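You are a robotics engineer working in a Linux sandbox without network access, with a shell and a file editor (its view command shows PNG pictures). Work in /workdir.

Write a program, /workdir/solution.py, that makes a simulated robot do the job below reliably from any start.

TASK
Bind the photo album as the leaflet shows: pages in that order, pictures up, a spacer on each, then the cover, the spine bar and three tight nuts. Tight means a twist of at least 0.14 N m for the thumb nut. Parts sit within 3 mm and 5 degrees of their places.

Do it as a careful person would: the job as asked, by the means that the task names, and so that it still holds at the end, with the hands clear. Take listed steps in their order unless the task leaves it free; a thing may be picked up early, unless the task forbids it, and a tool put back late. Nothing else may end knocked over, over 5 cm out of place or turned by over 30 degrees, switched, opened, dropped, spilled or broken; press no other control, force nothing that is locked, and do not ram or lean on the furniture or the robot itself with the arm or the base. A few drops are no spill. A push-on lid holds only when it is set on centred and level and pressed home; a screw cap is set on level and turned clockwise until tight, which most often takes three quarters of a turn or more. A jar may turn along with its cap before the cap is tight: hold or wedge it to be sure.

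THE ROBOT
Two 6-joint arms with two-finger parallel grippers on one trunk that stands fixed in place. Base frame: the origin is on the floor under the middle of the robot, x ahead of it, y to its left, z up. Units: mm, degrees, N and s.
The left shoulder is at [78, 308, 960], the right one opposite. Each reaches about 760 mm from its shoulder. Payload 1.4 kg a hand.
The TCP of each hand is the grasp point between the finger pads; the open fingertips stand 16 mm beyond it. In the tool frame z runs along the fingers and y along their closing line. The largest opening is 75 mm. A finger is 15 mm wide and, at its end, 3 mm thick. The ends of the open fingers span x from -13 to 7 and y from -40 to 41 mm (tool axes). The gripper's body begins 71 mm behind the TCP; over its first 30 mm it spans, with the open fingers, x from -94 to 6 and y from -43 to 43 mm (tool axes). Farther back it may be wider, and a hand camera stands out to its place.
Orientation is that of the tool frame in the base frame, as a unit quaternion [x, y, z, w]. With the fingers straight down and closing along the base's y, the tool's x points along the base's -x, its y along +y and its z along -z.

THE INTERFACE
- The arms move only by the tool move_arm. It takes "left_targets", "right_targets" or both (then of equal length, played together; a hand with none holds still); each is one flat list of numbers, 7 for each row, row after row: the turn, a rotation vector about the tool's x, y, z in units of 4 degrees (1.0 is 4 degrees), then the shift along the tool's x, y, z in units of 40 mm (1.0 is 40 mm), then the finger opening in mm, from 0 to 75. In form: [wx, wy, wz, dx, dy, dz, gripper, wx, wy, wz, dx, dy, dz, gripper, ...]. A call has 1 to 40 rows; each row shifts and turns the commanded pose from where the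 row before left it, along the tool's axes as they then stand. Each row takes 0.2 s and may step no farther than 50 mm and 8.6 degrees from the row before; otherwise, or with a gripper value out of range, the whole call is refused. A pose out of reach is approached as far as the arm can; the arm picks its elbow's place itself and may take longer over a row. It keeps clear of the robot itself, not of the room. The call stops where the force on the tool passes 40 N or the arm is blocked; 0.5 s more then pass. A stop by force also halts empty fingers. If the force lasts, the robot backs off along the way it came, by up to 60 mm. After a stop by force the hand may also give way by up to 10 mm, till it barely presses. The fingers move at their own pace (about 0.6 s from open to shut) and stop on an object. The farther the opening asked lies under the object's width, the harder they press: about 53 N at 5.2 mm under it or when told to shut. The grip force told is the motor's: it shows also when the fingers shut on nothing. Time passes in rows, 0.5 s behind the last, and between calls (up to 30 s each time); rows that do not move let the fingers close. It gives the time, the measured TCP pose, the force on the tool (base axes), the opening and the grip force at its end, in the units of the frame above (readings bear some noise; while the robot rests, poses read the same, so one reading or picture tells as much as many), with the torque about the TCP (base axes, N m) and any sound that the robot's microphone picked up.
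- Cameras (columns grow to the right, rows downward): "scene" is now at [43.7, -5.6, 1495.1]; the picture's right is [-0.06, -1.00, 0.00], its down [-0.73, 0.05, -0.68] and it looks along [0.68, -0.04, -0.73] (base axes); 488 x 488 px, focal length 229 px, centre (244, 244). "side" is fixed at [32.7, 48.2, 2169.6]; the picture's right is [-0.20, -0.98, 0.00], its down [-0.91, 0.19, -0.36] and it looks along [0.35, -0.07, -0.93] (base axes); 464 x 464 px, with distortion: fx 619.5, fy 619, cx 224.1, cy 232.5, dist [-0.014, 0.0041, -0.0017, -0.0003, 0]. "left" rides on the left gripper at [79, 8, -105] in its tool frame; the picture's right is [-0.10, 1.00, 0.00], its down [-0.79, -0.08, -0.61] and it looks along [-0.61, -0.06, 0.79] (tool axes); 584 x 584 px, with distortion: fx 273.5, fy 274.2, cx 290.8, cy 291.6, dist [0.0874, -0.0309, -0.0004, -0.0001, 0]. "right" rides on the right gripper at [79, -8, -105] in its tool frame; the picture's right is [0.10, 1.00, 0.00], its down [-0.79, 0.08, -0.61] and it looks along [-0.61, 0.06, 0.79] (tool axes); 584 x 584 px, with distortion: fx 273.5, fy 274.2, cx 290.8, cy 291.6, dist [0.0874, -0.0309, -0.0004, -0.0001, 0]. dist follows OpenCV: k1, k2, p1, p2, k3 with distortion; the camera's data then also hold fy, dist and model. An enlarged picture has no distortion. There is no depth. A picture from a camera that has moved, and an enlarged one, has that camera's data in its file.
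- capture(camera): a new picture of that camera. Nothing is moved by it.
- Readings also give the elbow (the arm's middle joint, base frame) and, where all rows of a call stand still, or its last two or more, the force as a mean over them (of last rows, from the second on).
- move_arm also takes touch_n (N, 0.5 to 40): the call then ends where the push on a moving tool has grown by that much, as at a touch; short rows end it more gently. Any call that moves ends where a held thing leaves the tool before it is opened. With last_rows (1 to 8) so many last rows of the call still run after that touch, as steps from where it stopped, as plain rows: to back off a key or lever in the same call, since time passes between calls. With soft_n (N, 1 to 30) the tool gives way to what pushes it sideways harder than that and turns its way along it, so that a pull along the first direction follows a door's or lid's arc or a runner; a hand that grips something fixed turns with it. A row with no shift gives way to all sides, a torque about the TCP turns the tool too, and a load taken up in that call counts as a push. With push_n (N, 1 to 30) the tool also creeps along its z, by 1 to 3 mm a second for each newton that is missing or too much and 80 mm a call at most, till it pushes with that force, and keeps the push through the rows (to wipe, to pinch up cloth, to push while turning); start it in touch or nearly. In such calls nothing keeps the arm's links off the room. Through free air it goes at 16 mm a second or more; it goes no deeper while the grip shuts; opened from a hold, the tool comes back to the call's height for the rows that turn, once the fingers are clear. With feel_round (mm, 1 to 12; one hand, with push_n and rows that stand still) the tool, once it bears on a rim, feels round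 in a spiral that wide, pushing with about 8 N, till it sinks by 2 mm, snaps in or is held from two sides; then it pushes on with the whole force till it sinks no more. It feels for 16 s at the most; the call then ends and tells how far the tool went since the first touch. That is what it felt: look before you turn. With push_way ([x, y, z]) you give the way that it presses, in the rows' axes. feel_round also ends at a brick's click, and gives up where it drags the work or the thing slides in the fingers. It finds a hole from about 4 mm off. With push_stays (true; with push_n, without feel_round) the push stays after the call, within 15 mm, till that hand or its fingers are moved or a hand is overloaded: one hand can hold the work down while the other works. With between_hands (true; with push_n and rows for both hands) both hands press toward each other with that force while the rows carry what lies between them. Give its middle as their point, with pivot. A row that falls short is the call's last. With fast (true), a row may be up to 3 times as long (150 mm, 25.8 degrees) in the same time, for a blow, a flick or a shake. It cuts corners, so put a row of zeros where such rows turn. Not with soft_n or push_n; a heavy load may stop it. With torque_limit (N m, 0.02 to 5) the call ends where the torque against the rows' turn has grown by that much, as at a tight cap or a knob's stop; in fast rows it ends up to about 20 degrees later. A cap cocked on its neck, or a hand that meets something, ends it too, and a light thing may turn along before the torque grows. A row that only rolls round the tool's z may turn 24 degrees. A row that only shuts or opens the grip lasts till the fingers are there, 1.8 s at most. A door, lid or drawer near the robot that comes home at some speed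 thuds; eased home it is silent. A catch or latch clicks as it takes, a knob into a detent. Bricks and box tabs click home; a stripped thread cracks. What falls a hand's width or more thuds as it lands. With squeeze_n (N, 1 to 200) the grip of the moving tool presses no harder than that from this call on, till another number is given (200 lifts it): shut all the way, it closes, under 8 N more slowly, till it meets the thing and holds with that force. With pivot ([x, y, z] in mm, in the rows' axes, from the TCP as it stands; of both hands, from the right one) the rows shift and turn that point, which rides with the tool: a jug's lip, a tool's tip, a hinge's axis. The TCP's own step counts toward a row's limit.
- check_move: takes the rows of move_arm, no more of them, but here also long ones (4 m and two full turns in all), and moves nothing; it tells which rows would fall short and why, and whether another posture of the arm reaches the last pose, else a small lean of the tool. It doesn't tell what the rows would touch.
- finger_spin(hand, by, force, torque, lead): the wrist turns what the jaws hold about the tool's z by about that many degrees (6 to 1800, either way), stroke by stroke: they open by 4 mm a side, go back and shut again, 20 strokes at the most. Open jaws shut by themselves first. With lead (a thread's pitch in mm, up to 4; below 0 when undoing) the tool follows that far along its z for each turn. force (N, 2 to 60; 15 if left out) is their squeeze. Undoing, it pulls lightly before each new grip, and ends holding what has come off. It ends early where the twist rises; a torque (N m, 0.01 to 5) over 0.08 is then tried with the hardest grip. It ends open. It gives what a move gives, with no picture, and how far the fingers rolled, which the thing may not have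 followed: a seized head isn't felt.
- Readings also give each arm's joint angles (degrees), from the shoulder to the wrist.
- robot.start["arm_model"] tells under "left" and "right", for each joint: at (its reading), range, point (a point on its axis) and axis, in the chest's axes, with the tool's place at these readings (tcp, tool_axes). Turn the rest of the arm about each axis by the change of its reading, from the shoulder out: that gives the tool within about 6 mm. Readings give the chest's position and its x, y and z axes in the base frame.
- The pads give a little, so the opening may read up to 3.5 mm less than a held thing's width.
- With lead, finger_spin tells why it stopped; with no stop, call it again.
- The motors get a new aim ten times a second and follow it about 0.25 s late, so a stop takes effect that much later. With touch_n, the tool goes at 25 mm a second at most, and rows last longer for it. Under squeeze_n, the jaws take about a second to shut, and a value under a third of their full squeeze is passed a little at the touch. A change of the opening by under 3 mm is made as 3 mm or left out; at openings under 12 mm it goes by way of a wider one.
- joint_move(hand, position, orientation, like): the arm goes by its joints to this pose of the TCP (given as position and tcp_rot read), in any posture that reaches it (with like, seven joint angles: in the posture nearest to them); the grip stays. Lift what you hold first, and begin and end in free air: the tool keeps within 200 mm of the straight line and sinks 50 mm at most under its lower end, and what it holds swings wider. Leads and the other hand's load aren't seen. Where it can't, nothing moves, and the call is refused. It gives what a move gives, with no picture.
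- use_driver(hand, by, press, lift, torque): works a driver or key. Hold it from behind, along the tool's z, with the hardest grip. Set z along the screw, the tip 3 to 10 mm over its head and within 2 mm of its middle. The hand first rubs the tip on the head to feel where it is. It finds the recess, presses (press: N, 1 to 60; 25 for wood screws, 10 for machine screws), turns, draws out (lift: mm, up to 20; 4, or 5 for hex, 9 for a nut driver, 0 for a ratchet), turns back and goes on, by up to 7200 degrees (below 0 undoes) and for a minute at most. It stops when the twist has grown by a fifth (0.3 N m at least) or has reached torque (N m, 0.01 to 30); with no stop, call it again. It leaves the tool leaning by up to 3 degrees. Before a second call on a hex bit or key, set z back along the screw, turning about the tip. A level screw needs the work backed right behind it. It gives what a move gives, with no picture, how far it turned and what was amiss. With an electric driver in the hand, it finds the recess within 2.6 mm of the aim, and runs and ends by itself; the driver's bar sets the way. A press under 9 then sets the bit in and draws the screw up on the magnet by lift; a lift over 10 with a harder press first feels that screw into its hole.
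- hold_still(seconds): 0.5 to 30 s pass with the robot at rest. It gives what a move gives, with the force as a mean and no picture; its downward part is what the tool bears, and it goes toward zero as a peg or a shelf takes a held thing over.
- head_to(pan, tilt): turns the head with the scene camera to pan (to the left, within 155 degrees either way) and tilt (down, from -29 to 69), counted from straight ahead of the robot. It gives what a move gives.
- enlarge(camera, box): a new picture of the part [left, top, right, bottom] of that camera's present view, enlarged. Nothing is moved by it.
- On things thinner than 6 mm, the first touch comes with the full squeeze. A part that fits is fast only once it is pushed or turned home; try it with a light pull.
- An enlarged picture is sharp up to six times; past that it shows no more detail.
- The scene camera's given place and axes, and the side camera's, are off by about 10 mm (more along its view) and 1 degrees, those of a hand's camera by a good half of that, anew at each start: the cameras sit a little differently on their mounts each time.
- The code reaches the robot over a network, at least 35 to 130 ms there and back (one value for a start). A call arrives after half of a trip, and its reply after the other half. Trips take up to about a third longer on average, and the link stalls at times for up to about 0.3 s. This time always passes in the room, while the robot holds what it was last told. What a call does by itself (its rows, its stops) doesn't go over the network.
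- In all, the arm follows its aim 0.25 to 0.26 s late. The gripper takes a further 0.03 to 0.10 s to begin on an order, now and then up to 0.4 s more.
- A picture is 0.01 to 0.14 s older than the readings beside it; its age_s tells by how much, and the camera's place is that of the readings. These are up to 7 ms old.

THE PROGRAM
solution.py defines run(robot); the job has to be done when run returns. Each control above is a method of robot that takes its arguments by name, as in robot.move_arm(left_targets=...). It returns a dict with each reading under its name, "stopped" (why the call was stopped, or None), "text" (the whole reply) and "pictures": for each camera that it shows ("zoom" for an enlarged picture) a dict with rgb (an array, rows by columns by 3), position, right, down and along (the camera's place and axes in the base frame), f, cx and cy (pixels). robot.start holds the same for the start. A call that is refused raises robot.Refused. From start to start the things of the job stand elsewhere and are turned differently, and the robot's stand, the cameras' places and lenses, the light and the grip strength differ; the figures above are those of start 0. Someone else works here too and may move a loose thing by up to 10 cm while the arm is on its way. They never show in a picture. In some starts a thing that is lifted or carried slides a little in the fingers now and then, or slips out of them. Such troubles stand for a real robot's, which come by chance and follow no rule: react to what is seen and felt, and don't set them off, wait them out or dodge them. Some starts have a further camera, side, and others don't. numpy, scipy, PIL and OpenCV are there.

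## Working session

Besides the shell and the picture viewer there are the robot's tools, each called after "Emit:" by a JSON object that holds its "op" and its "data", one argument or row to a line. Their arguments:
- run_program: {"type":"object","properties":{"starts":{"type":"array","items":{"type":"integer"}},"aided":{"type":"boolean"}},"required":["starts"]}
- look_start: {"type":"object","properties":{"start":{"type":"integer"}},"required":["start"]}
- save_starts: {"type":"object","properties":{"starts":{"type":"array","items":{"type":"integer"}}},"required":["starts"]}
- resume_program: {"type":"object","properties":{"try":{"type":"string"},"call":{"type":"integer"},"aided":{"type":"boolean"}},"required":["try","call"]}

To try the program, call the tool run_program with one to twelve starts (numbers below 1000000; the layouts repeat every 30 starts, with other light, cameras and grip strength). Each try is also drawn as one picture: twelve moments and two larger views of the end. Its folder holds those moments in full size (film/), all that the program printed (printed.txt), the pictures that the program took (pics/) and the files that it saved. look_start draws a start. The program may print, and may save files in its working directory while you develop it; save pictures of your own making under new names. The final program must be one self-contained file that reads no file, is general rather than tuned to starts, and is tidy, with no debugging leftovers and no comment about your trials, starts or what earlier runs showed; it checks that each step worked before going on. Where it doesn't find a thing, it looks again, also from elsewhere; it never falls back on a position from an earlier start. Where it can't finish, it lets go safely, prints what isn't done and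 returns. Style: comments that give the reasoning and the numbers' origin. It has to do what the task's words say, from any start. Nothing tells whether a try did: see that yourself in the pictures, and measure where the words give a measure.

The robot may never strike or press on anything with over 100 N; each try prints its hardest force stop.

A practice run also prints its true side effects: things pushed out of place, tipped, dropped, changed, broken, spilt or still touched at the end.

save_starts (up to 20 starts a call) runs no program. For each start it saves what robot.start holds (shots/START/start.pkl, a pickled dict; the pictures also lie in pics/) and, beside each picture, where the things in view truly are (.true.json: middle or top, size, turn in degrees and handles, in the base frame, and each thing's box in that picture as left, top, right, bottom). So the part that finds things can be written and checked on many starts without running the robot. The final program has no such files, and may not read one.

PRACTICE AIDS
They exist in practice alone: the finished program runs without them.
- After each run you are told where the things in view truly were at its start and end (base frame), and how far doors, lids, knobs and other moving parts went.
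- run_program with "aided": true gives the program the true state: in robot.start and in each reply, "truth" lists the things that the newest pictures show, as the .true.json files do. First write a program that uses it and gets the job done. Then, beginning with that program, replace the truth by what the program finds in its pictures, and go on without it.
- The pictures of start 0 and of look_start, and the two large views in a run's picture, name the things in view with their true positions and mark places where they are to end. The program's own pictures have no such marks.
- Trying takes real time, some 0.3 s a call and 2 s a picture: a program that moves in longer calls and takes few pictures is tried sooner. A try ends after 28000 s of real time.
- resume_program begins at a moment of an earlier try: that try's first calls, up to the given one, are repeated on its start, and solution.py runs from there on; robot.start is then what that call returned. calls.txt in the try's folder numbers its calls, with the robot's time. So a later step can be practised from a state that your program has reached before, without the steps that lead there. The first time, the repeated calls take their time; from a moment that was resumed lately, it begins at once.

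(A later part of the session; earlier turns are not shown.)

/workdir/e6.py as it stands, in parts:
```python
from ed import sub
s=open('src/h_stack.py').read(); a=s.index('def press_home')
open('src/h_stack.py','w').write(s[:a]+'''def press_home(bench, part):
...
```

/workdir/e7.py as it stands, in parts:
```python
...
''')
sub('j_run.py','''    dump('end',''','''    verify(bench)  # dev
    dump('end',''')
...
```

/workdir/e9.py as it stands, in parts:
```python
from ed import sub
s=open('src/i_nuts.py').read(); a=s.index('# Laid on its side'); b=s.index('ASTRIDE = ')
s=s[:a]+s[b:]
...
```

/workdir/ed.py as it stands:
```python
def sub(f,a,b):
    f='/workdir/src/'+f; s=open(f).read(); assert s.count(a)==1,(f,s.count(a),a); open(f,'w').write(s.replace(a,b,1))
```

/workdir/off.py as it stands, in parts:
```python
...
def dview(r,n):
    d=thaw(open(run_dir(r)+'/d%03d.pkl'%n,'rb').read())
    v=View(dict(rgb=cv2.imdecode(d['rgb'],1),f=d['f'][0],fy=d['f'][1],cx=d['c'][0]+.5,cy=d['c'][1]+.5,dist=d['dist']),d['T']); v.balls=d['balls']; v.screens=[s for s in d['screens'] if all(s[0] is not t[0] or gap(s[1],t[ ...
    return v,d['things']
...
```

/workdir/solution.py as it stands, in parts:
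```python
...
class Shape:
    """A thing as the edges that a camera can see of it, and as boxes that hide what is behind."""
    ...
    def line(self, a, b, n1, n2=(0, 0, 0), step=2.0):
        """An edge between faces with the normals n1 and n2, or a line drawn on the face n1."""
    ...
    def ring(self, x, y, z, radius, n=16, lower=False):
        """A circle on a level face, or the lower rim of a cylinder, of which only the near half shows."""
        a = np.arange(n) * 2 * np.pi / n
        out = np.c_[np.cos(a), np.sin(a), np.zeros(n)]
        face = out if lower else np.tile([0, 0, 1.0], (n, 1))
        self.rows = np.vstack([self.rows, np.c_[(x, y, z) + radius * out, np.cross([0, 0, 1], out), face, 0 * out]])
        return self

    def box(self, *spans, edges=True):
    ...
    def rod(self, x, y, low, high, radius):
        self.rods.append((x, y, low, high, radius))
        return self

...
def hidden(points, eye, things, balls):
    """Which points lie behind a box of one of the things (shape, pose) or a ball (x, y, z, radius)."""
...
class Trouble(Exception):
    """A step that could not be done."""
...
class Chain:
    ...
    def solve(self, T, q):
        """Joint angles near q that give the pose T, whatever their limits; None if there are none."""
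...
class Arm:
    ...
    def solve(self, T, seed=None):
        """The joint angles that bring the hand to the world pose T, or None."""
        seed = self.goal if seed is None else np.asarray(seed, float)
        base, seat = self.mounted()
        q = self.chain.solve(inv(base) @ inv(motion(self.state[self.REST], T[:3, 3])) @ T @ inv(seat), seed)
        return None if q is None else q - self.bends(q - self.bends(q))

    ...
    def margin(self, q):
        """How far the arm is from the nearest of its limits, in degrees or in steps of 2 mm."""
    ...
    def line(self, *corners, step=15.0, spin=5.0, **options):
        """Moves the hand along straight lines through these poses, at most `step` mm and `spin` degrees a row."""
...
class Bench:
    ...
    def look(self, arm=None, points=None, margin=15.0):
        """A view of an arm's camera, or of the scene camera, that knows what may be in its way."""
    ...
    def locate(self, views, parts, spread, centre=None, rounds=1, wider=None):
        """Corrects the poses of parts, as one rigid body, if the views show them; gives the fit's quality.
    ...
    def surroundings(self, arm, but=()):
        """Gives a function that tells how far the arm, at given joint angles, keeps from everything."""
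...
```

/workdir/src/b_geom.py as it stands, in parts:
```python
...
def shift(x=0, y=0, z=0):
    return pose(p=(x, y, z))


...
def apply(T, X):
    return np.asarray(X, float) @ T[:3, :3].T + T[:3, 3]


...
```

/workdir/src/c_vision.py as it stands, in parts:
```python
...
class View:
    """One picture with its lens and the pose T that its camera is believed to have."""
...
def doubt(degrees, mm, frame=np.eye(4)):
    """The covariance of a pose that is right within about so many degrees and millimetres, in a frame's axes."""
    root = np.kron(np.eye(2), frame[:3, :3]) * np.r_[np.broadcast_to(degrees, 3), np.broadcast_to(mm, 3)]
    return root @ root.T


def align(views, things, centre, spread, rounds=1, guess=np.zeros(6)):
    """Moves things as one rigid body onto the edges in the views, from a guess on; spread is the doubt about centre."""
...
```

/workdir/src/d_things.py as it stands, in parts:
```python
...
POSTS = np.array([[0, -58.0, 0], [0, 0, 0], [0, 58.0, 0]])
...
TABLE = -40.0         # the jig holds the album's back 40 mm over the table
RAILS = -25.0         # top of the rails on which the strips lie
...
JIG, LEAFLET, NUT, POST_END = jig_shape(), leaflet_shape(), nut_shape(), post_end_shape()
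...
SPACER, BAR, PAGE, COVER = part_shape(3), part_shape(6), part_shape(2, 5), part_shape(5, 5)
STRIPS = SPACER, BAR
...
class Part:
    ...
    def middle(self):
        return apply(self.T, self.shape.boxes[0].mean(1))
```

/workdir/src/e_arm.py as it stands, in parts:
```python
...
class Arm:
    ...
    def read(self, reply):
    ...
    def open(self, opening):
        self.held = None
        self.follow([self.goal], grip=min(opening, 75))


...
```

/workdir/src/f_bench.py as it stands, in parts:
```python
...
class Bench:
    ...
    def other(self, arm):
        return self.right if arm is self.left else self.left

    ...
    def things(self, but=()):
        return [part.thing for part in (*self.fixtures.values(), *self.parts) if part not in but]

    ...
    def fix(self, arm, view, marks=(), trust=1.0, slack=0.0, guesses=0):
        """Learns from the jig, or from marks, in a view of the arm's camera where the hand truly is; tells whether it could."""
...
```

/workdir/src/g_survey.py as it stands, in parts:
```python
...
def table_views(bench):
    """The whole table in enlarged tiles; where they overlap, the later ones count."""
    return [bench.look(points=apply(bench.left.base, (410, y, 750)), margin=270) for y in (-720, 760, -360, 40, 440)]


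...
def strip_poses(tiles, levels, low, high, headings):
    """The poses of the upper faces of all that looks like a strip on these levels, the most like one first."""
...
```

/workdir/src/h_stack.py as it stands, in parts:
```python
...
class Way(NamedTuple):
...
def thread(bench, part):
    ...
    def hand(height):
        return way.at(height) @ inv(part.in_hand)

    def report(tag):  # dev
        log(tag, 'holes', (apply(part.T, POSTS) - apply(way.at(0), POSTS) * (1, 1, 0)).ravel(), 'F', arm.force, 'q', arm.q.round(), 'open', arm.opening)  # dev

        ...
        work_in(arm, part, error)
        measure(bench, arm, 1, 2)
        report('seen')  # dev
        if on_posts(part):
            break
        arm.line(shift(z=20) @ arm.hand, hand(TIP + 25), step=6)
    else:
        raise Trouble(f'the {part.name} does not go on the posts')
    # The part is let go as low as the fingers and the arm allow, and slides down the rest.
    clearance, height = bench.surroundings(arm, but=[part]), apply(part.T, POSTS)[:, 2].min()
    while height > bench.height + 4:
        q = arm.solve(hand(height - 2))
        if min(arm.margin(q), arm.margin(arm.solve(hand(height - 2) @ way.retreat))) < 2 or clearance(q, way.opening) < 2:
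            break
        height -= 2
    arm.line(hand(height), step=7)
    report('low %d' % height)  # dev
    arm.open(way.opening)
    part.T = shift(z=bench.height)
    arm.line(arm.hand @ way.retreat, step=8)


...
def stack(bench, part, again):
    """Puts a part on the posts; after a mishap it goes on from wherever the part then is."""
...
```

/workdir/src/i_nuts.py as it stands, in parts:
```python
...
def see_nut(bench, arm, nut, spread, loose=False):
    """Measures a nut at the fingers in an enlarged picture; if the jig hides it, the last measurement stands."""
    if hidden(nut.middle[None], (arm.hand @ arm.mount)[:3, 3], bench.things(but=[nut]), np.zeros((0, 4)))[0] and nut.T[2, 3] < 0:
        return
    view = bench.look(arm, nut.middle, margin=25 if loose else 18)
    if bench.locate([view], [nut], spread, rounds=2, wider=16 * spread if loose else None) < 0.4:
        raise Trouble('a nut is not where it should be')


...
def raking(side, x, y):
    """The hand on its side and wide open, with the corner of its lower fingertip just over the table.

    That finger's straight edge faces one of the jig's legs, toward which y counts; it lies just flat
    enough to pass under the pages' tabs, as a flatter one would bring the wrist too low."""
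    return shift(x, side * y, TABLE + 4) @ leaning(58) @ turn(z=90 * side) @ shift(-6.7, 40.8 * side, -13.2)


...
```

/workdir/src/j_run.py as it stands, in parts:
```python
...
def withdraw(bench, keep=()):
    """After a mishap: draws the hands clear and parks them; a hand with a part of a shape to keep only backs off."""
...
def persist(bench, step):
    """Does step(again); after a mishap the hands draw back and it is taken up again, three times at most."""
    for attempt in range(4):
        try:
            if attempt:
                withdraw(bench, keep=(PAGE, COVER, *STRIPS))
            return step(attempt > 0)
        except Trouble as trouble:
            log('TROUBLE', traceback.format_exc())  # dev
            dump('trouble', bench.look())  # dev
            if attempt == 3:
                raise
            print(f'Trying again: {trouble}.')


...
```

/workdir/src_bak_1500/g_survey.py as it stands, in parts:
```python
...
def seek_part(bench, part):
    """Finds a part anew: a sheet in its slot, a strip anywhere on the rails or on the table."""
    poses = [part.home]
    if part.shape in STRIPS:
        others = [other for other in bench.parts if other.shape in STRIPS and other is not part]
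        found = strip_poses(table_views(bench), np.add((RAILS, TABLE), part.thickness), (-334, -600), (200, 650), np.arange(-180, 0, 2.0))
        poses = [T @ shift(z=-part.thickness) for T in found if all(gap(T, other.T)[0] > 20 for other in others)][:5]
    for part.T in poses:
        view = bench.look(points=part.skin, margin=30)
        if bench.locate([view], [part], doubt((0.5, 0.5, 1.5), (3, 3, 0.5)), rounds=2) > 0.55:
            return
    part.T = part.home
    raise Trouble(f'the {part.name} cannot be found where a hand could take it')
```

View /workdir/v/m.png

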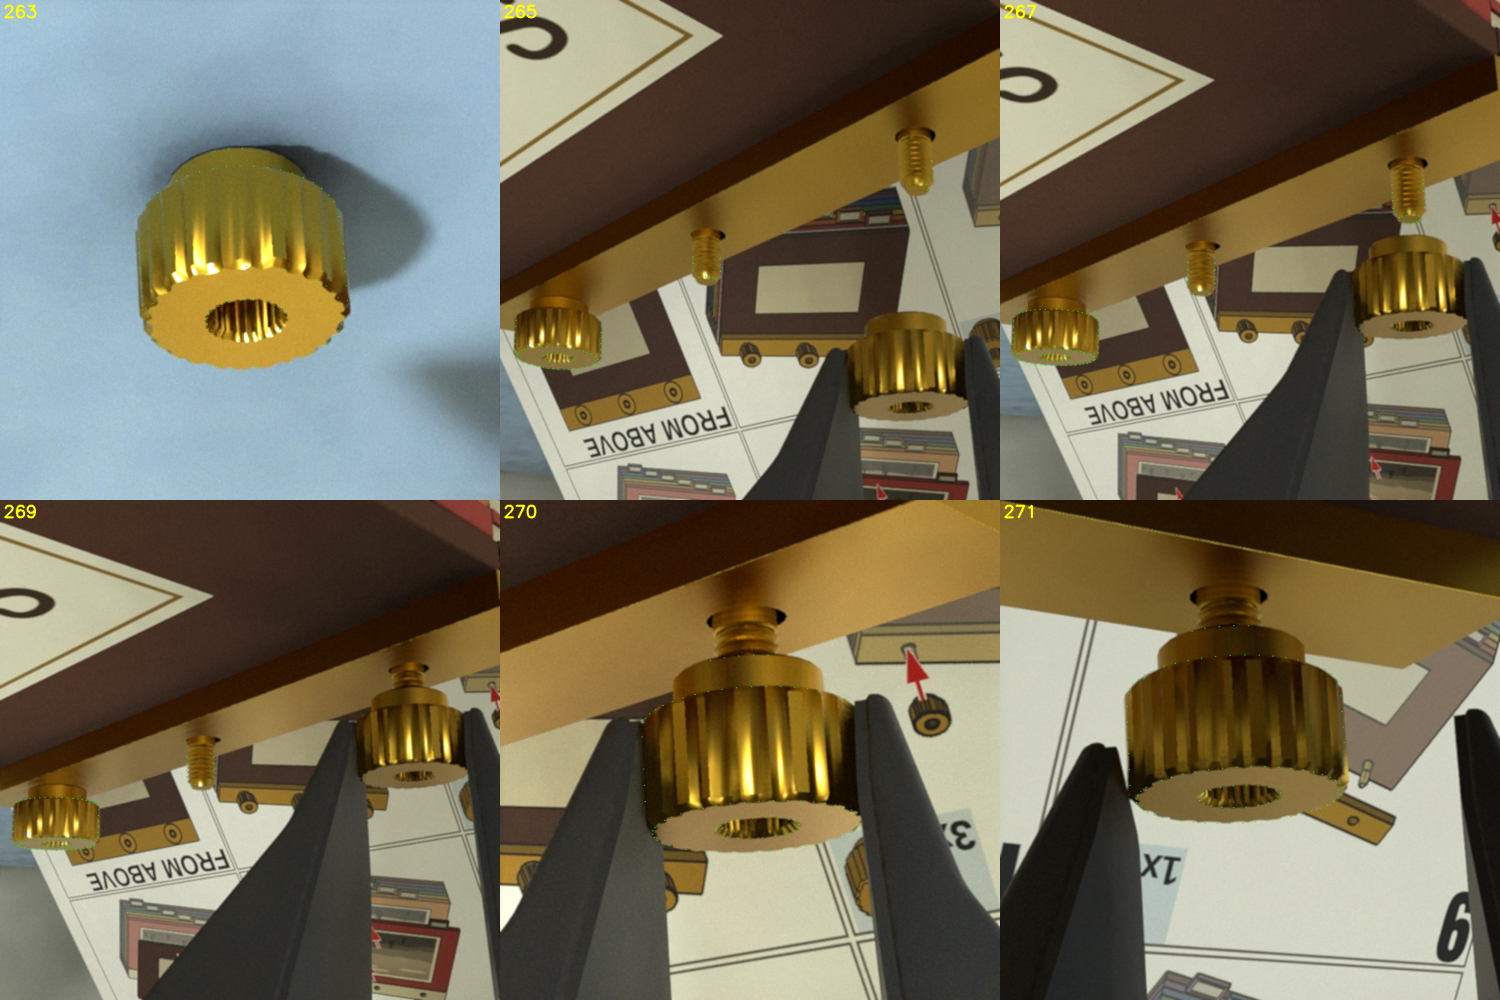

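```bash
cd /workdir; cat > t20.py <<'E'
exec(open('/workdir/off.py').read())
def shrunk(v,k):
    n=v.size; small=cv2.resize(v.rgb,None,fx=k,fy=k,interpolation=cv2.INTER_AREA); p=(n-small.shape[0])//2
    rgb=cv2.copyMakeBorder(small,p,n-p-small.shape[0],p,n-p-small.shape[0],cv2.BORDER_REPLICATE)
    w=View(dict(rgb=rgb,f=v.f[0]*k,fy=v.f[1]*k,cx=(v.c[0]+.5)*k+p,cy=(v.c[1]+.5)*k+p,dist=v.dist),v.T); w.balls=v.balls; w.screens=v.screens; return w
sp=doubt((0.3,0.3,0.01),(4,4,2))
rng=np.random.default_rng(1)
def loc(v,T,spread,wider):
    c=apply(T,(0,0,10)); fit=align([v],[(NUT,T)],c,spread,2)
    if fit.quality<.65:
        f2=align([v],[(NUT,T)],c,wider,4)
        if f2.quality>fit.quality+.1: fit=f2
    return fit.quality,(fit.move@T if fit.quality>.3 else T)
for run,n in (('045_start211',281),('045_start211',285),('045_start211',289),('045_start211',293),('045_start211',237),('045_start211',263),('045_start207',249)):
    v,th=dview(run,n); T0=th[0][1]; out=[]
    for k in range(5):
        T=shift(*(rng.normal(size=3)*(7,7,3))*(k>0))@T0
        q0,_=loc(v,T,sp,16*sp)
        q1,T1=loc(shrunk(v,25/70),T,sp,16*sp); q2,T2=loc(v,T1,sp,16*sp)
        out.append('%.2f|%.2f %.2f %s'%(q0,q1,q2,(T2[:3,3]-T0[:3,3]).round(1)))
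    print(run,n,*out,sep='\n    ')
E
time python t20.py
```

```text
045_start211
    281
    0.23|0.72 0.63 [-0.5  6.6  5.2]
    0.61|0.72 0.63 [-0.5  6.6  5.2]
    0.63|0.71 0.63 [-0.5  6.7  5.1]
    0.63|0.71 0.63 [-0.5  6.5  5.2]
    0.14|0.72 0.63 [-0.5  6.6  5.2]
045_start211
    285
    0.21|0.71 0.62 [-0.4  6.3  5.5]
    0.18|0.71 0.62 [-0.4  6.3  5.5]
    0.61|0.69 0.62 [-0.5  6.4  5.4]
    0.00|0.00 0.00 [-19.  -13.2  -0.5]
    0.62|0.70 0.62 [-0.5  6.4  5.4]
045_start211
    289
    0.24|0.71 0.62 [-0.7  6.3  5.3]
    0.11|0.71 0.62 [-0.7  6.3  5.3]
    0.17|0.71 0.62 [-0.7  6.3  5.3]
    0.15|0.71 0.62 [-0.7  6.4  5.3]
    0.15|0.71 0.62 [-0.7  6.3  5.3]
045_start211
    293
    0.25|0.73 0.65 [-0.6  6.8  5.1]
    0.63|0.71 0.65 [-0.6  6.9  5. ]
    0.60|0.67 0.64 [-0.6  7.1  4.9]
    0.17|0.73 0.65 [-0.6  6.7  5.1]
    0.16|0.73 0.65 [-0.6  6.7  5.1]
045_start211
    237
    0.58|0.64 0.58 [-6.7  1.2  0.3]
    0.60|0.61 0.59 [-6.7  1.5  0.2]
    0.58|0.65 0.57 [-6.7  1.   0.5]
    0.58|0.65 0.58 [-6.7  1.   0.5]
    0.60|0.65 0.59 [-6.7  1.3  0.3]
045_start211
    263
    0.55|0.61 0.55 [-0.1  0.3  0.2]
    0.56|0.62 0.55 [-0.1  0.5  0.3]
    0.56|0.64 0.56 [-0.2  0.6  0.3]
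    0.55|0.61 0.55 [-0.1  0.3  0.2]
    0.56|0.61 0.56 [-0.1  0.6  0.4]
045_start207
    249
    0.55|0.58 0.55 [ 0.6  0.1 -0.4]
    0.17|0.60 0.55 [ 0.4  0.1 -0.4]
    0.54|0.56 0.55 [ 1.   0.2 -0.7]
    0.56|0.58 0.55 [ 0.4  0.1 -0.3]
    0.51|0.55 0.54 [ 0.2  0.1 -0.2]
real	0m10.199s
user	0m20.039s
sys	0m0.111s
```

```bash
cd /workdir; cp -r src src_bak_0225; cat > /tmp/e.py <<'E'
import sys; sys.path.insert(0,'/workdir')
from ed import sub
sub('i_nuts.py', '''    view = bench.look(arm, nut.middle, margin=25 if loose else 18)
    if bench.locate([view], [nut], spread, rounds=2, wider=16 * spread if loose else None) < 0.4:
        raise Trouble('a nut is not where it should be')
''', '''
    def seen(margin):
        view = bench.look(arm, nut.middle, margin)
        return bench.locate([view], [nut], spread, rounds=2, wider=16 * spread if loose else None) > 0.4

    # Edges are sought within 70 pixels, which are 6 mm in the close picture and 17 mm in the wide one.
    if not (seen(25) or seen(70) and seen(25) if loose else seen(18)):
        raise Trouble('a nut is not where it should be')
''')
sub('h_stack.py', '''    # The part is let go as low as the fingers and the arm allow, and slides down the rest.
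    clearance, height = bench.surroundings(arm, but=[part]), apply(part.T, POSTS)[:, 2].min()
    while height > bench.height + 4:
        q = arm.solve(hand(height - 2))
        if min(arm.margin(q), arm.margin(arm.solve(hand(height - 2) @ way.retreat))) < 2 or clearance(q, way.opening) < 2:
            break
        height -= 2
    arm.line(hand(height), step=7)
    report('low %d' % height)  # dev
''', '''    # The part is let go as low as the fingers and the arm allow, and slides down the rest.
    clearance, height = bench.surroundings(arm, but=[part]), apply(part.T, POSTS)[:, 2].min()
    while height > bench.height + 4:
        q, back = arm.solve(hand(height - 2)), arm.solve(hand(height - 2) @ way.retreat)
        if min(arm.margin(q), arm.margin(back)) < 2 or clearance(q, way.opening) < 2:
            break
        height -= 2
    if arm.margin(arm.solve(hand(height))) > 0.5:      # one that has turned in the fingers may ask too much of the wrist
        arm.line(hand(height), step=7)
    report('low %d' % height)  # dev
''')
sub('j_run.py', '''    """Does step(again); after a mishap the hands draw back and it is taken up again, three times at most."""
    for attempt in range(4):
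        try:
            if attempt:
                withdraw(bench, keep=(PAGE, COVER, *STRIPS))
''', '''    """Does step(again); after a mishap the hands draw back and it is taken up again, four times at most."""
    for attempt in range(5):
        try:
            if attempt:
                # A strip gets a new grip at every other try; a sheet could not be taken off the table again.
                withdraw(bench, keep=(PAGE, COVER, *STRIPS) if attempt % 2 else (PAGE, COVER))
''')
sub('j_run.py', 'if attempt == 3:', 'if attempt == 4:')
E
python /tmp/e.py; python build.py final; python chk.py; awk 'length>125{print FILENAME": "FNR": "$0}' src/[a-j]_*.py | grep -v '# dev$'; sed -n 1,60p solution.py; cat src/d_things.py
```

```text
unused ['run']
unused methods []
longest [(138, 1222), (135, 1592), (132, 414), (131, 1261), (130, 1221)]
src/d_things.py: 59:     return Shape().box((-2, 2), (-2, 2), (0, 8), edges=False).rod(0, 0, 0.3, 7.5, 2.8).ring(0, 0, 9.2, 2.0).ring(0, 0, 0, 3.5, n=24)
src/f_bench.py: 68:         """Learns from the jig, or from marks, in a view of the arm's camera where the hand truly is; tells whether it could."""
src/g_survey.py: 238:         others = np.vstack([apply(other.T, POSTS)[:, :2] for other in bench.parts if other.shape in STRIPS and other is not part])
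src/g_survey.py: 239:         found = strip_poses(table_views(bench), [(RAILS + TABLE) / 2 + part.thickness], (-334, -600), (200, 650), np.arange(-180, 0, 2.0))
src/h_stack.py: 28:         rolls = [(0, 0), (0, 5), (4, 7), (8, 8), (10, 10)] if part.shape is SPACER else [(0, 0), (5, 1), (10, 2), (13, 3), (15, 4)]
src/h_stack.py: 102:     bench.locate([scene], [part], giver.doubt() + doubt((1, 1, 3), 3), giver.hand[:3, 3], rounds=3, wider=doubt((4, 4, 12), 14))
src/i_nuts.py: 59:     if hidden(nut.middle[None], (arm.hand @ arm.mount)[:3, 3], bench.things(but=[nut]), np.zeros((0, 4)))[0] and nut.T[2, 3] < 0:
src/i_nuts.py: 99:         way = [raking(side, x, y) for x, y in ((-160, beside), (-125, beside), (deepest - 3, beside), (deepest - 3, leg), (-165, leg))]
src/i_nuts.py: 216:     if all(mark.shape is POST_END for mark in marks) and bench.fix(arm, view, marks + bench.stack[-1:], 0.5, doubt(0.25, 1.7)):
src/i_nuts.py: 341:     """Screws a nut tight on the post with the number k, or tightens the one there; tells by how many degrees it was turned."""
"""Binds the photo album."""
import contextlib
import functools
import itertools
from typing import NamedTuple

import cv2
import numpy as np
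from scipy import ndimage
from scipy.optimize import linear_sum_assignment
from scipy.spatial.distance import cdist
from scipy.spatial.transform import Rotation


# ---------------------------------------------------------------- geometry
# Poses are 4 x 4 matrices; lengths are in mm and angles in degrees throughout.

def unit(v):
    v = np.asarray(v, float)
    return v / np.linalg.norm(v, axis=-1, keepdims=True)


def rot(v):
    return Rotation.from_rotvec(np.radians(np.asarray(v, float))).as_matrix()


def rotvec(R):
    return np.degrees(Rotation.from_matrix(R).as_rotvec())


def pose(R=None, p=(0, 0, 0)):
    T = np.eye(4)
    if R is not None:
        T[:3, :3] = R
    T[:3, 3] = p
    return T


def shift(x=0, y=0, z=0):
    return pose(p=(x, y, z))


def turn(x=0, y=0, z=0):
    return pose(rot((x, y, z)))


def inv(T):
    return pose(T[:3, :3].T, -T[:3, :3].T @ T[:3, 3])


def apply(T, X):
    return np.asarray(X, float) @ T[:3, :3].T + T[:3, 3]


def axes(z, y):
    """The pose at the origin whose z axis is z and whose y axis is nearest to y."""
    z = unit(z)
    y = unit(y - z * (z @ np.asarray(y, float)))
    return pose(np.c_[np.cross(y, z), y, z])

# ---------------------------------------------------------------- the things
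# A part's frame has its origin under its middle hole, z up as in the finished album and x toward
# the spine. The jig's frame, at the foot of its middle post, is the world's. All sizes were
# measured in pictures taken from many sides.

X_AXIS, Y_AXIS, UP = np.eye(3)
POSTS = np.array([[0, -58.0, 0], [0, 0, 0], [0, 58.0, 0]])
TIP = 50.0            # height of the posts
TABLE = -40.0         # the jig holds the album's back 40 mm over the table
RAILS = -25.0         # top of the rails on which the strips lie
PAGE_TOPS = 108.0     # fore-edges of the pages that stand in their rack
SLOT_PITCH = 34.0


def jig_shape():
    """The wooden frame, the album's back in it, and the posts."""
    shape = Shape().box((-129, 20.5), (-94.5, 94.5), (-4.5, 0), edges=False)
    shape.box((-87, 20.5), (-94.5, 94.5), (TABLE, -1), edges=False)
    shape.line((20.6, -93, -0.35), (20.6, 93, -0.35), UP, X_AXIS)
    shape.line((11.5, -84, -0.3), (11.5, 84, -0.3), UP)
    shape.line((-128.8, -70, -4.4), (-128.8, 70, -4.4), -X_AXIS)
    for s in (-1, 1):
        shape.box((-136.8, -87), sorted((s * 72.8, s * 94.5)), (TABLE, -1), edges=False)
        shape.line((-135, s * 94.65, -0.35), (19, s * 94.65, -0.35), UP, s * Y_AXIS)
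        shape.line((-128, s * 85.5, -0.1), (10, s * 85.5, -0.1), UP)
        shape.line((-135, s * 94.8, -39), (19, s * 94.8, -39), s * Y_AXIS)
        shape.line((20, s * 94.6, -38), (20, s * 94.6, -2), s * Y_AXIS, X_AXIS)
        shape.line((-136.8, s * 94.3, -38), (-136.8, s * 94.3, -2), s * Y_AXIS, -X_AXIS)
        shape.line((-136.6, s * 72.8, -38), (-136.6, s * 72.8, -7), -s * Y_AXIS, -X_AXIS)
        shape.line((-136.8, s * 74, -39.2), (-136.8, s * 93, -39.2), -X_AXIS)
    for _, y, _ in POSTS:
        shape.rod(0, y, 0, TIP - 3, 2.75).box((-2, 2), (y - 2, y + 2), (0, TIP), edges=False)
    return shape


def part_shape(spine, leaf=0):
    """A strip with three holes, `spine` thick, with or without a leaf `leaf` thick on it."""
    shape = Shape().box((-129 if leaf else -11, 11), (-85, 85), (0, spine))
    if leaf > spine:
        shape.rows = shape.rows[(shape.rows[:, 0] > -11.5) | (shape.rows[:, 2] < spine)]
        shape.box((-129, -11.5), (-85, 85), (0, leaf), edges=False)
        shape.line((-129, -85, leaf), (-129, 85, leaf), UP, -X_AXIS)
        for s in (-1, 1):
            shape.line((-129, s * 85, leaf), (-11.5, s * 85, leaf), UP, s * Y_AXIS)
    for _, y, _ in POSTS:
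        shape.ring(0, y, spine, 3.4)
    return shape


def nut_shape():
    """A knurled head on a narrower collar."""
    shape = Shape().box((-7, 7), (-7, 7), (0, 14), edges=False).rod(0, 0, 4, 13, 9.8)
    shape.ring(0, 0, 13.85, 9.3, n=48).ring(0, 0, 13.85, 3.7, n=20).ring(0, 0, 3.9, 9.6, n=48, lower=True)
    return shape.ring(0, 0, 0, 6.6, n=32, lower=True)


def post_end_shape():
    """What shows of a post over the spine bar, with the rim of the bar's hole."""
    return Shape().box((-2, 2), (-2, 2), (0, 8), edges=False).rod(0, 0, 0.3, 7.5, 2.8).ring(0, 0, 9.2, 2.0).ring(0, 0, 0, 3.5, n=24)


def leaflet_shape():
    """A board with a grid of four by three panels; x runs to the reader's right and y up."""
    shape = Shape().box((-210, 210), (0, 300), (-4, 0))
    for x in np.linspace(-201.5, 201.5, 5):
        shape.line((x, 8, 0), (x, 270, 0), UP, step=4)
    for y in np.linspace(8, 270, 4):
        shape.line((-201.5, y, 0), (201.5, y, 0), UP, step=4)
    return shape


def flat_pattern(*rectangles):
    shape = Shape()
    for (x0, x1), (y0, y1) in rectangles:
        corners = [(x0, y0, 0), (x1, y0, 0), (x1, y1, 0), (x0, y1, 0)]
        for a, b in zip(corners, corners[1:] + corners[:1]):
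            shape.line(a, b, UP)
    return shape


JIG, LEAFLET, NUT, POST_END = jig_shape(), leaflet_shape(), nut_shape(), post_end_shape()
PROPPED = turn(y=30.6) @ axes(-X_AXIS, UP)      # the leaflet leans back
PANELS = np.array([(x, y, 0) for y in (183, 95.5, 8) for x in (-201.5, -100.75, 0, 100.75)])      # lower left corners
SPACER, BAR, PAGE, COVER = part_shape(3), part_shape(6), part_shape(2, 5), part_shape(5, 5)
STRIPS = SPACER, BAR
TABS = Shape().box((-143, -129), (-85, 85), (0, 30), edges=False)      # on the fore-edges of the stacked pages
# The page rack's frame lies on the level of the pages' tops; its dividers end 80 mm lower.
PAGE_RACK = Shape().box((-100, 100), (-125, 125), (-148, -80), edges=False)
STANDING = shift(0, -2.5, -129) @ axes(Y_AXIS, -X_AXIS)
STRIP_RACK = Shape().box((-48, 48), (-150, 150), (TABLE, RAILS - 9), edges=False)
# The table ends 650 mm either side of the jig; beyond it may stand a wall or other furniture.
ROOM = Shape().box((-450, 450), (-900, 900), (TABLE - 40, TABLE), edges=False)
for span in ((-900, -660), (660, 900)):
    ROOM.box((-900, 450), span, (TABLE, 900), edges=False)
TRUNK = Shape().box((-200, 150), (-450, 450), (0, 845), edges=False).box((-60, 80), (-50, 50), (845, 1250), edges=False)


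class Part:
    def __init__(self, name, shape, T):
        self.name, self.shape, self.T = name, shape, T
        self.home = T                                      # where it was found
        self.in_hand = self.colour = self.way = self.beneath = None
        self.turns = 0.0                                   # how far a nut has been screwed on

    @property
    def width(self):
        """Its size between the fingers."""
        return 19.6 if self.shape is NUT else 22.0 if self.shape in STRIPS else 5.0

    @property
    def thickness(self):
        return self.shape.boxes[0][2, 1]

    @property
    def thing(self):
        return self.shape, self.T

    @property
    def skin(self):
        return apply(self.T, self.shape.skin())

    @property
    def middle(self):
        return apply(self.T, self.shape.boxes[0].mean(1))
```

```bash
cd /workdir; cat lg; ls runs | sed 's/_start.*//' | uniq -c | tail -25 | tr '\n' ' '; echo; for d in runs/*_start*; do n=$(basename $d); c=$(./lg $n 2>/dev/null | grep -E 'has slipped|left the tool' | grep -v raise | cut -c1-130 | head -3); [ -n "$c" ] && echo "$n: $c"; done
```

```text
#!/bin/bash
# lg [run-prefix] : log without dump lines
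d=$(ls -d /workdir/runs/$1* | tail -1); echo $d; awk '/^    # /{printf " #%s",$2; next}{printf "\n%s",$0}END{print ""}' $d/log.txt
      1 021       1 022       1 023       1 024       1 025       1 026       1 027       1 028       1 029       4 030       1 031       1 032      12 033      12 034       1 035       1 036       1 037       4 038       3 039       2 040       2 041      12 042       3 043       4 044      12 045 
026_start6: STOPPED left stopped in row 9 (left hand): the held thing left the tool; the commanded pose is now the measured one [ 1.4 -1.2 -0.
034_start60: TEXT 725 move_arm ['stopped in row 1 (right hand): the held thing left the tool; the commanded pose is now the measured one']
STOPPED right stopped in row 1 (right hand): the held thing left the tool; the commanded pose is now the measured one [11.   0.8  
STOPPED right stopped in row 5 (right hand): the held thing left the tool; the commanded pose is now the measured one [-0.1  0.7  
034_start71: TEXT 835 move_arm ['stopped in row 3 (left hand): the held thing left the tool; the commanded pose is now the measured one']
STOPPED left stopped in row 3 (left hand): the held thing left the tool; the commanded pose is now the measured one [ 8.  -4.4  0.
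<run_path>.Trouble: the nut has slipped from the left hand
034_start75: TEXT 268 move_arm ['stopped in row 8 (left hand): the held thing left the tool; the commanded pose is now the measured one']
STOPPED left stopped in row 8 (left hand): the held thing left the tool; the commanded pose is now the measured one [-0.5 -0.2  0.
<run_path>.Trouble: the spacer has slipped from the left hand
034_start77: TEXT 742 move_arm ['stopped in row 5 (right hand): the held thing left the tool; the commanded pose is now the measured one']
STOPPED right stopped in row 5 (right hand): the held thing left the tool; the commanded pose is now the measured one [-0.6 -0.7  
<run_path>.Trouble: the nut has slipped from the right hand
044_start103: TEXT 576 move_arm ['stopped in row 7 (right hand): the held thing left the tool; the commanded pose is now the measured one']
STOPPED right stopped in row 7 (right hand): the held thing left the tool; the commanded pose is now the measured one [-0.5 -0.1  
<run_path>.Trouble: the cover has slipped from the right hand
044_start107: TEXT 143 move_arm ['stopped in row 7 (right hand): the held thing left the tool; the commanded pose is now the measured one']
STOPPED right stopped in row 7 (right hand): the held thing left the tool; the commanded pose is now the measured one [-0.1 -0.2 -
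<run_path>.Trouble: the page has slipped from the right hand
045_start208: TEXT 597 move_arm ['stopped in row 8 (left hand): the held thing left the tool; the commanded pose is now the measured one']
STOPPED left stopped in row 8 (left hand): the held thing left the tool; the commanded pose is now the measured one [ 0.   0.7 -0.
<run_path>.Trouble: the spacer has slipped from the left hand
```

```bash
cd /workdir; for n in 044_start103 044_start107; do ./lg $n | grep -B6 -A34 'left the tool' | grep -v '^    \|^  File' | cut -c1-170 | head -42; ./lg $n | tail -2 | cut -c1-200; done; for n in 034_start60 034_start75 034_start77 026_start6; do ./lg $n | grep -B3 -A1 'STOPPED.*left the tool' | cut -c1-150; done
```

```text
=== PART 12 cover clock 719.2 call 563
way cover [-35.   77.    2.5] -156 [2. 0. 0.] 8.0
  locate cover [0.8] [ 0.02  0.04  0.17 -0.09  0.63 -0.87] [0.61 0.58 0.11 3.55 0.46 2.73] #211
  locate cover [0.81] [-0.    0.01 -0.   -0.02  0.   -0.07] [0.36 0.4  0.1  0.98 0.45 0.94] #212
at grasp [ 0.26  0.02 -0.13  0.69 -1.25  2.09] [-8.3 -1.5 -1.9]
shut 4.3 59.4 [ 0.27 -0.05 -0.15  1.77 -1.    2.84] [-3.6 -1.5 -0.4]
TEXT 576 move_arm ['stopped in row 7 (right hand): the held thing left the tool; the commanded pose is now the measured one']
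STOPPED right stopped in row 7 (right hand): the held thing left the tool; the commanded pose is now the measured one [-0.5 -0.1  0.1] 0.0
TROUBLE Traceback (most recent call last):
<run_path>.Trouble: the cover has slipped from the right hand
 #213
  locate cover [0.88] [ 0.72  1.44 -0.38  7.42  2.51  1.12] [0.5  0.72 0.18 3.03 1.27 3.19] #214
way cover [-35.   77.    2.5] -156 [2. 0. 0.] 8.0
  locate cover [0.73] [ 0.   -0.01  0.36 -0.09 -0.36 -0.81] [0.62 0.59 0.09 3.78 0.42 2.02] #215
  locate cover [0.74] [-0.   -0.01  0.01 -0.    0.01 -0.06] [0.36 0.4  0.08 1.   0.44 0.92] #216
at grasp [ 0.13 -0.11  0.23  0.14 -0.02  4.33] [9.5 3.2 0.9]
shut 4.3 59.3 [-0.33  0.12  0.14 -0.02 -1.3   3.25] [1.9 1.4 2. ]
lifted 4.3 [3.9 0.6 3.1]
  locate cover [0.85] [-0.24  0.21 -2.46  2.26 -9.91 -6.01] [0.11 0.17 0.14 1.18 0.15 0.96] #217
  locate cover [0.92] [-0.07  0.05 -0.03  0.42 -0.6   3.17] [0.06 0.09 0.36 1.34 0.72 0.21] #218
at grasp [ 0.08  0.19  0.38  1.02  1.51 -0.58] [ 2.3 -0.6  0.2]
shut 4.3 59.5 [ 0.28  0.17  0.37  0.97  1.43 -0.77] [ 0.4  0.  -0.5]
  fix left 0.67 [ 0.07 -0.01  0.05  0.    0.33 -0.16] [0.14 0.14 0.12 0.42 0.33 0.3 ] #219
  TRUTH [([594.0, 110.0, 826.0], 2.0, 0), ([594.0, 168.0, 826.0], 10.0, 0)] #329
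DONE call 1501 real 5405
=== PART 2 page clock 153.2 call 130
way page [-35.   77.    2.5] -156 [2. 0. 0.] 8.0
  locate page [0.54] [-0.65 -0.15  0.15 -3.94 -1.33  1.37] [0.17 0.19 0.06 0.5  0.18 0.18] #73
  locate page [0.69] [-0.   -0.01 -0.05  0.    0.01  0.05] [0.36 0.4  0.1  1.   0.44 0.99] #74
at grasp [ 0.11 -0.57 -0.09  2.02 -0.32  0.86] [ 8.6 -0.6  1.7]
shut 4.2 54.3 [-0.03 -0.34  0.    1.25 -0.51 -0.08] [-0.2  0.2  1.1]
TEXT 143 move_arm ['stopped in row 7 (right hand): the held thing left the tool; the commanded pose is now the measured one']
STOPPED right stopped in row 7 (right hand): the held thing left the tool; the commanded pose is now the measured one [-0.1 -0.2 -0.5] 0.0
TROUBLE Traceback (most recent call last):
<run_path>.Trouble: the page has slipped from the right hand
 #75
  locate page [0.79] [-0.68  0.5  -0.17 -0.91  1.3  -1.61] [0.64 0.55 0.26 2.71 2.02 2.9 ] #76
way page [-35.   77.    2.5] -156 [2. 0. 0.] 8.0
  locate page [0.44] [ 0.06 -0.02  0.01 -0.18 -0.23  0.15] [0.23 0.18 0.06 0.5  0.24 0.2 ] #77
  locate page [0.66] [ 0.18 -0.01  0.17  0.   -0.9  -0.05] [0.36 0.4  0.1  1.   0.44 0.97] #78
at grasp [ 0.14  0.15 -0.14  0.4   0.8   0.05] [ 1.6 -0.3 -1.4]
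shut 4.2 53.6 [-0.36  0.09  0.07  0.84 -0.6   0.16] [0.6 0.  0.9]
lifted 4.2 [ 2.7 -0.4  0.7]
  locate page [0.76] [ 0.28  0.63 -0.41  0.3  -2.31 -2.12] [0.11 0.18 0.15 1.22 0.16 1.  ] #79
  locate page [0.87] [0.11 0.22 0.03 1.01 0.25 1.45] [0.17 0.17 0.44 2.01 0.99 0.22] #80
at grasp [ 0.21 -0.28  0.03  0.7   0.37  0.43] [-0.6  0.4  0.4]
shut 4.2 54.6 [ 0.25 -0.21  0.23  1.04  0.88  0.2 ] [-0.8  1.6  0.5]
  fix left 0.6 [ 0.02  0.04 -0.05  0.33  0.26  0.6 ] [0.15 0.17 0.12 0.48 0.33 0.31] #81
  TRUTH [([594.0, -48.0, 827.0], -93.0, 0), ([595.0, 10.0, 826.0], -62.0, 0)] #359
DONE call 1706 real 6929
  locate nut [0.76] [-0.    0.   -0.   -0.12 -0.14 -0.1 ] [0.01 0.01 0.01 0.17 0.66 0.17] #253
  hold [-2.03  0.32 -6.99]
TEXT 725 move_arm ['stopped in row 1 (right hand): the held thing left the tool; the commanded pose is now the measured one']
STOPPED right stopped in row 1 (right hand): the held thing left the tool; the commanded pose is now the measured one [11.   0.8  1.1] 19.3
TROUBLE Traceback (most recent call last):
--
at grasp [ 0.03 -0.29  0.26 -0.34 -0.45 -0.15] [ 0.7 -0.1  2.6]
shut 18.8 16.1 [ 0.01 -0.13  0.4  -1.83 -1.85 -1.79] [-3.2 -1.7  2.2]
  locate nut [0.76] [ 0.27  0.46  0.   -0.23  0.8  -0.74] [0.55 0.55 0.01 0.5  1.14 0.26] #265
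STOPPED right stopped in row 5 (right hand): the held thing left the tool; the commanded pose is now the measured one [-0.1  0.7  0.2] 0.0
TROUBLE Traceback (most recent call last):
shut 21.3 10.0 [ 0.2   0.12 -0.04 -1.67  0.86 -1.92] [-0.7  0.3 -0.4]
lifted 21.3 [ 0.5 -0.5 -3.1]
TEXT 268 move_arm ['stopped in row 8 (left hand): the held thing left the tool; the commanded pose is now the measured one']
STOPPED left stopped in row 8 (left hand): the held thing left the tool; the commanded pose is now the measured one [-0.5 -0.2  0.6] 0.0
TROUBLE Traceback (most recent call last):
stroke 11 stops 0 turned 105 3.34 [  3.28 -57.21  42.87] [-9.5 -9.3  0.9] [0.01 0.03 0.07] 18.9 17.0
  hold [0.95 2.2  6.91]
TEXT 742 move_arm ['stopped in row 5 (right hand): the held thing left the tool; the commanded pose is now the measured one']
STOPPED right stopped in row 5 (right hand): the held thing left the tool; the commanded pose is now the measured one [-0.6 -0.7  1.3] 0.8
TROUBLE Traceback (most recent call last):
--
STOPPED right stopped in row 7 (right hand): the torque grew by the amount asked; the commanded pose is now the measured one [-3.2 -1.3 -2.5] 18.5
stroke 9 stops 1 turned 46 6.08 [  2.4  -57.84  40.44] [-1.4 -0.9 -1.3] [ 0.06  0.02 -0.06] 18.5 39.9
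  hold [ 0.95 -0.97  2.39]
STOPPED right stopped in row 1 (right hand): the held thing left the tool; the commanded pose is now the measured one [-0.4 -0.3 -0.3] 0.0
TROUBLE Traceback (most recent call last):
  locate nut [0.19] [ 0.03 -0.08  0.   -1.95  0.53 -1.39] [0.75 0.89 0.01 0.29 1.26 0.34] #10
open [ 0.91 -0.97 47.42] [-0.24 -0.24] F [ 0.8 -1.2  0.5] T [0.   0.03 0.03] 28.1 0.1 [([518.0, 29.0, 787.0], -26.0, 0)] []
shut [-0.52 -0.88 46.77] [0.07 0.39] F [ 2.5 -1.9  0.6] T [-0.02  0.06 -0.06] 4.8 19.9 [([518.0, 28.0, 787.0], -27.0, 0)] []
STOPPED left stopped in row 9 (left hand): the held thing left the tool; the commanded pose is now the measured one [ 1.4 -1.2 -0.1]
stroke 1 [ 0.04 -0.11 50.52] [-0.25 -0.07] F [ 1.4 -1.2 -0.1] T [-0.01  0.    0.04] 0.0 45.2 [([519.0, 28.0, 787.0], -27.0, 0)] []
```

```bash
cd /workdir; cat > /tmp/e.py <<'E'
import sys; sys.path.insert(0,'/workdir')
from ed import sub
sub('a_head.py', '"""Binds the photo album."""\n', '''"""Binds the photo album: six pages in the leaflet's order, a spacer on each, the cover, the spine bar and three nuts.

The head's camera finds the jig, the parts and the leaflet by fitting their outlines to its pictures.
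The arms are soft and their readings are off by more than the holes allow, so each hand learns from its
own camera where it truly is. Every step is checked, and taken up again if it has gone wrong.
"""
''')
sub('d_things.py', '''    return Shape().box((-2, 2), (-2, 2), (0, 8), edges=False).rod(0, 0, 0.3, 7.5, 2.8).ring(0, 0, 9.2, 2.0).ring(0, 0, 0, 3.5, n=24)
''', '''    shape = Shape().box((-2, 2), (-2, 2), (0, 8), edges=False).rod(0, 0, 0.3, 7.5, 2.8)
    return shape.ring(0, 0, 9.2, 2.0).ring(0, 0, 0, 3.5, n=24)
''')
sub('f_bench.py', '''"""Learns from the jig, or from marks, in a view of the arm's camera where the hand truly is; tells whether it could."""''',
 '''"""Learns where the hand truly is from its camera's view of the jig, or of marks; tells whether it could."""''')
sub('g_survey.py', '''        others = np.vstack([apply(other.T, POSTS)[:, :2] for other in bench.parts if other.shape in STRIPS and other is not part])
        found = strip_poses(table_views(bench), [(RAILS + TABLE) / 2 + part.thickness], (-334, -600), (200, 650), np.arange(-180, 0, 2.0))
        poses = [T @ shift(z=-part.thickness) for T in found if cdist(apply(T, POSTS)[:, :2], others).min(1).max() > 22][:6]
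''', '''        others = [other for other in bench.parts if other.shape in STRIPS and other is not part]
        holes = np.vstack([apply(other.T, POSTS)[:, :2] for other in others])
        midway = (RAILS + TABLE) / 2 + part.thickness
        found = strip_poses(table_views(bench), [midway], (-334, -600), (200, 650), np.arange(-180, 0, 2.0))
        found = [T for T in found if cdist(apply(T, POSTS)[:, :2], holes).min(1).max() > 22]
        poses = [T @ shift(z=-part.thickness) for T in found[:6]]
''')
sub('h_stack.py', '''        rolls = [(0, 0), (0, 5), (4, 7), (8, 8), (10, 10)] if part.shape is SPACER else [(0, 0), (5, 1), (10, 2), (13, 3), (15, 4)]
''', '''        rolls = {SPACER: [(0, 0), (0, 5), (4, 7), (8, 8), (10, 10)],
                 BAR: [(0, 0), (5, 1), (10, 2), (13, 3), (15, 4)]}[part.shape]
''')
sub('h_stack.py', '''    bench.locate([scene], [part], giver.doubt() + doubt((1, 1, 3), 3), giver.hand[:3, 3], rounds=3, wider=doubt((4, 4, 12), 14))
''', '''    spread = giver.doubt() + doubt((1, 1, 3), 3)
    bench.locate([scene], [part], spread, giver.hand[:3, 3], rounds=3, wider=doubt((4, 4, 12), 14))
''')
sub('i_nuts.py', '''    if hidden(nut.middle[None], (arm.hand @ arm.mount)[:3, 3], bench.things(but=[nut]), np.zeros((0, 4)))[0] and nut.T[2, 3] < 0:
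''', '''    eye = (arm.hand @ arm.mount)[:3, 3]
    if nut.T[2, 3] < 0 and hidden(nut.middle[None], eye, bench.things(but=[nut]), np.zeros((0, 4)))[0]:
''')
sub('i_nuts.py', '''        way = [raking(side, x, y) for x, y in ((-160, beside), (-125, beside), (deepest - 3, beside), (deepest - 3, leg), (-165, leg))]
''', '''        corners = (-160, beside), (-125, beside), (deepest - 3, beside), (deepest - 3, leg), (-165, leg)
        way = [raking(side, x, y) for x, y in corners]
''')
sub('i_nuts.py', '''    if all(mark.shape is POST_END for mark in marks) and bench.fix(arm, view, marks + bench.stack[-1:], 0.5, doubt(0.25, 1.7)):
''', '''    bare = all(mark.shape is POST_END for mark in marks)
    if bare and bench.fix(arm, view, marks + bench.stack[-1:], 0.5, doubt(0.25, 1.7)):
''')
sub('i_nuts.py', '''"""Screws a nut tight on the post with the number k, or tightens the one there; tells by how many degrees it was turned."""''',
 '''"""Screws a nut tight on the post with the number k, or tightens the one there; tells the degrees it was turned."""''')
sub('i_nuts.py', '''    # Edges are sought within 70 pixels, which are 6 mm in the close picture and 17 mm in the wide one.
    if not (seen(25) or seen(70) and seen(25) if loose else seen(18)):
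''', '''    # Edges are sought within 70 pixels, which are 6 mm in the close picture and 17 mm in the wide one.
    found = (seen(25) or (seen(70) and seen(25))) if loose else seen(18)
    if not found:
''')
E
python /tmp/e.py; python build.py final; python chk.py; awk 'length>122{print FNR": "$0}' solution.py; grep -n -i -E 'log\(|dump\(|truth|checkpoint|verify|traceback|open\(.*["'"'"']|start [0-9]|trial|layout' solution.py; wc -l solution.py
```

```text
unused ['run']
unused methods []
longest [(124, 1877), (124, 1656), (124, 976), (123, 1204), (122, 1693)]
976:                 vias = [head[-1] + s * (tail[0] - head[-1]) + random.normal(size=6) * random.uniform(3, 30) for s in shares]
1204:     """Finds the loose nuts anew; the hands look where the head cannot: under the album, behind it and behind the racks."""
1656:                 merit = merit if merit <= best.merit else min(merit, best_reach(bench, [arm], nut, place, [SCREWING]).merit)
1877:     for tilt, x, y, angle in itertools.product((0, 25, 45), (-240, -290, -190), range(-150, 301, 75), range(-180, 180, 30)):
106:        self.log = np.log(cv2.GaussianBlur(self.rgb.astype(np.float32), (0, 0), 0.7) + 12)
299:            trials = random.normal(size=(4000, 6)) @ root.T * scale
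303:            cell = np.clip(np.rint(trials @ J[some].T * 2 / width).astype(int) + 40, 0, 80)
304:            starts += list(trials[np.argsort(-table[np.arange(len(some)), cell].sum(1))[:20]])
1958 solution.py
```

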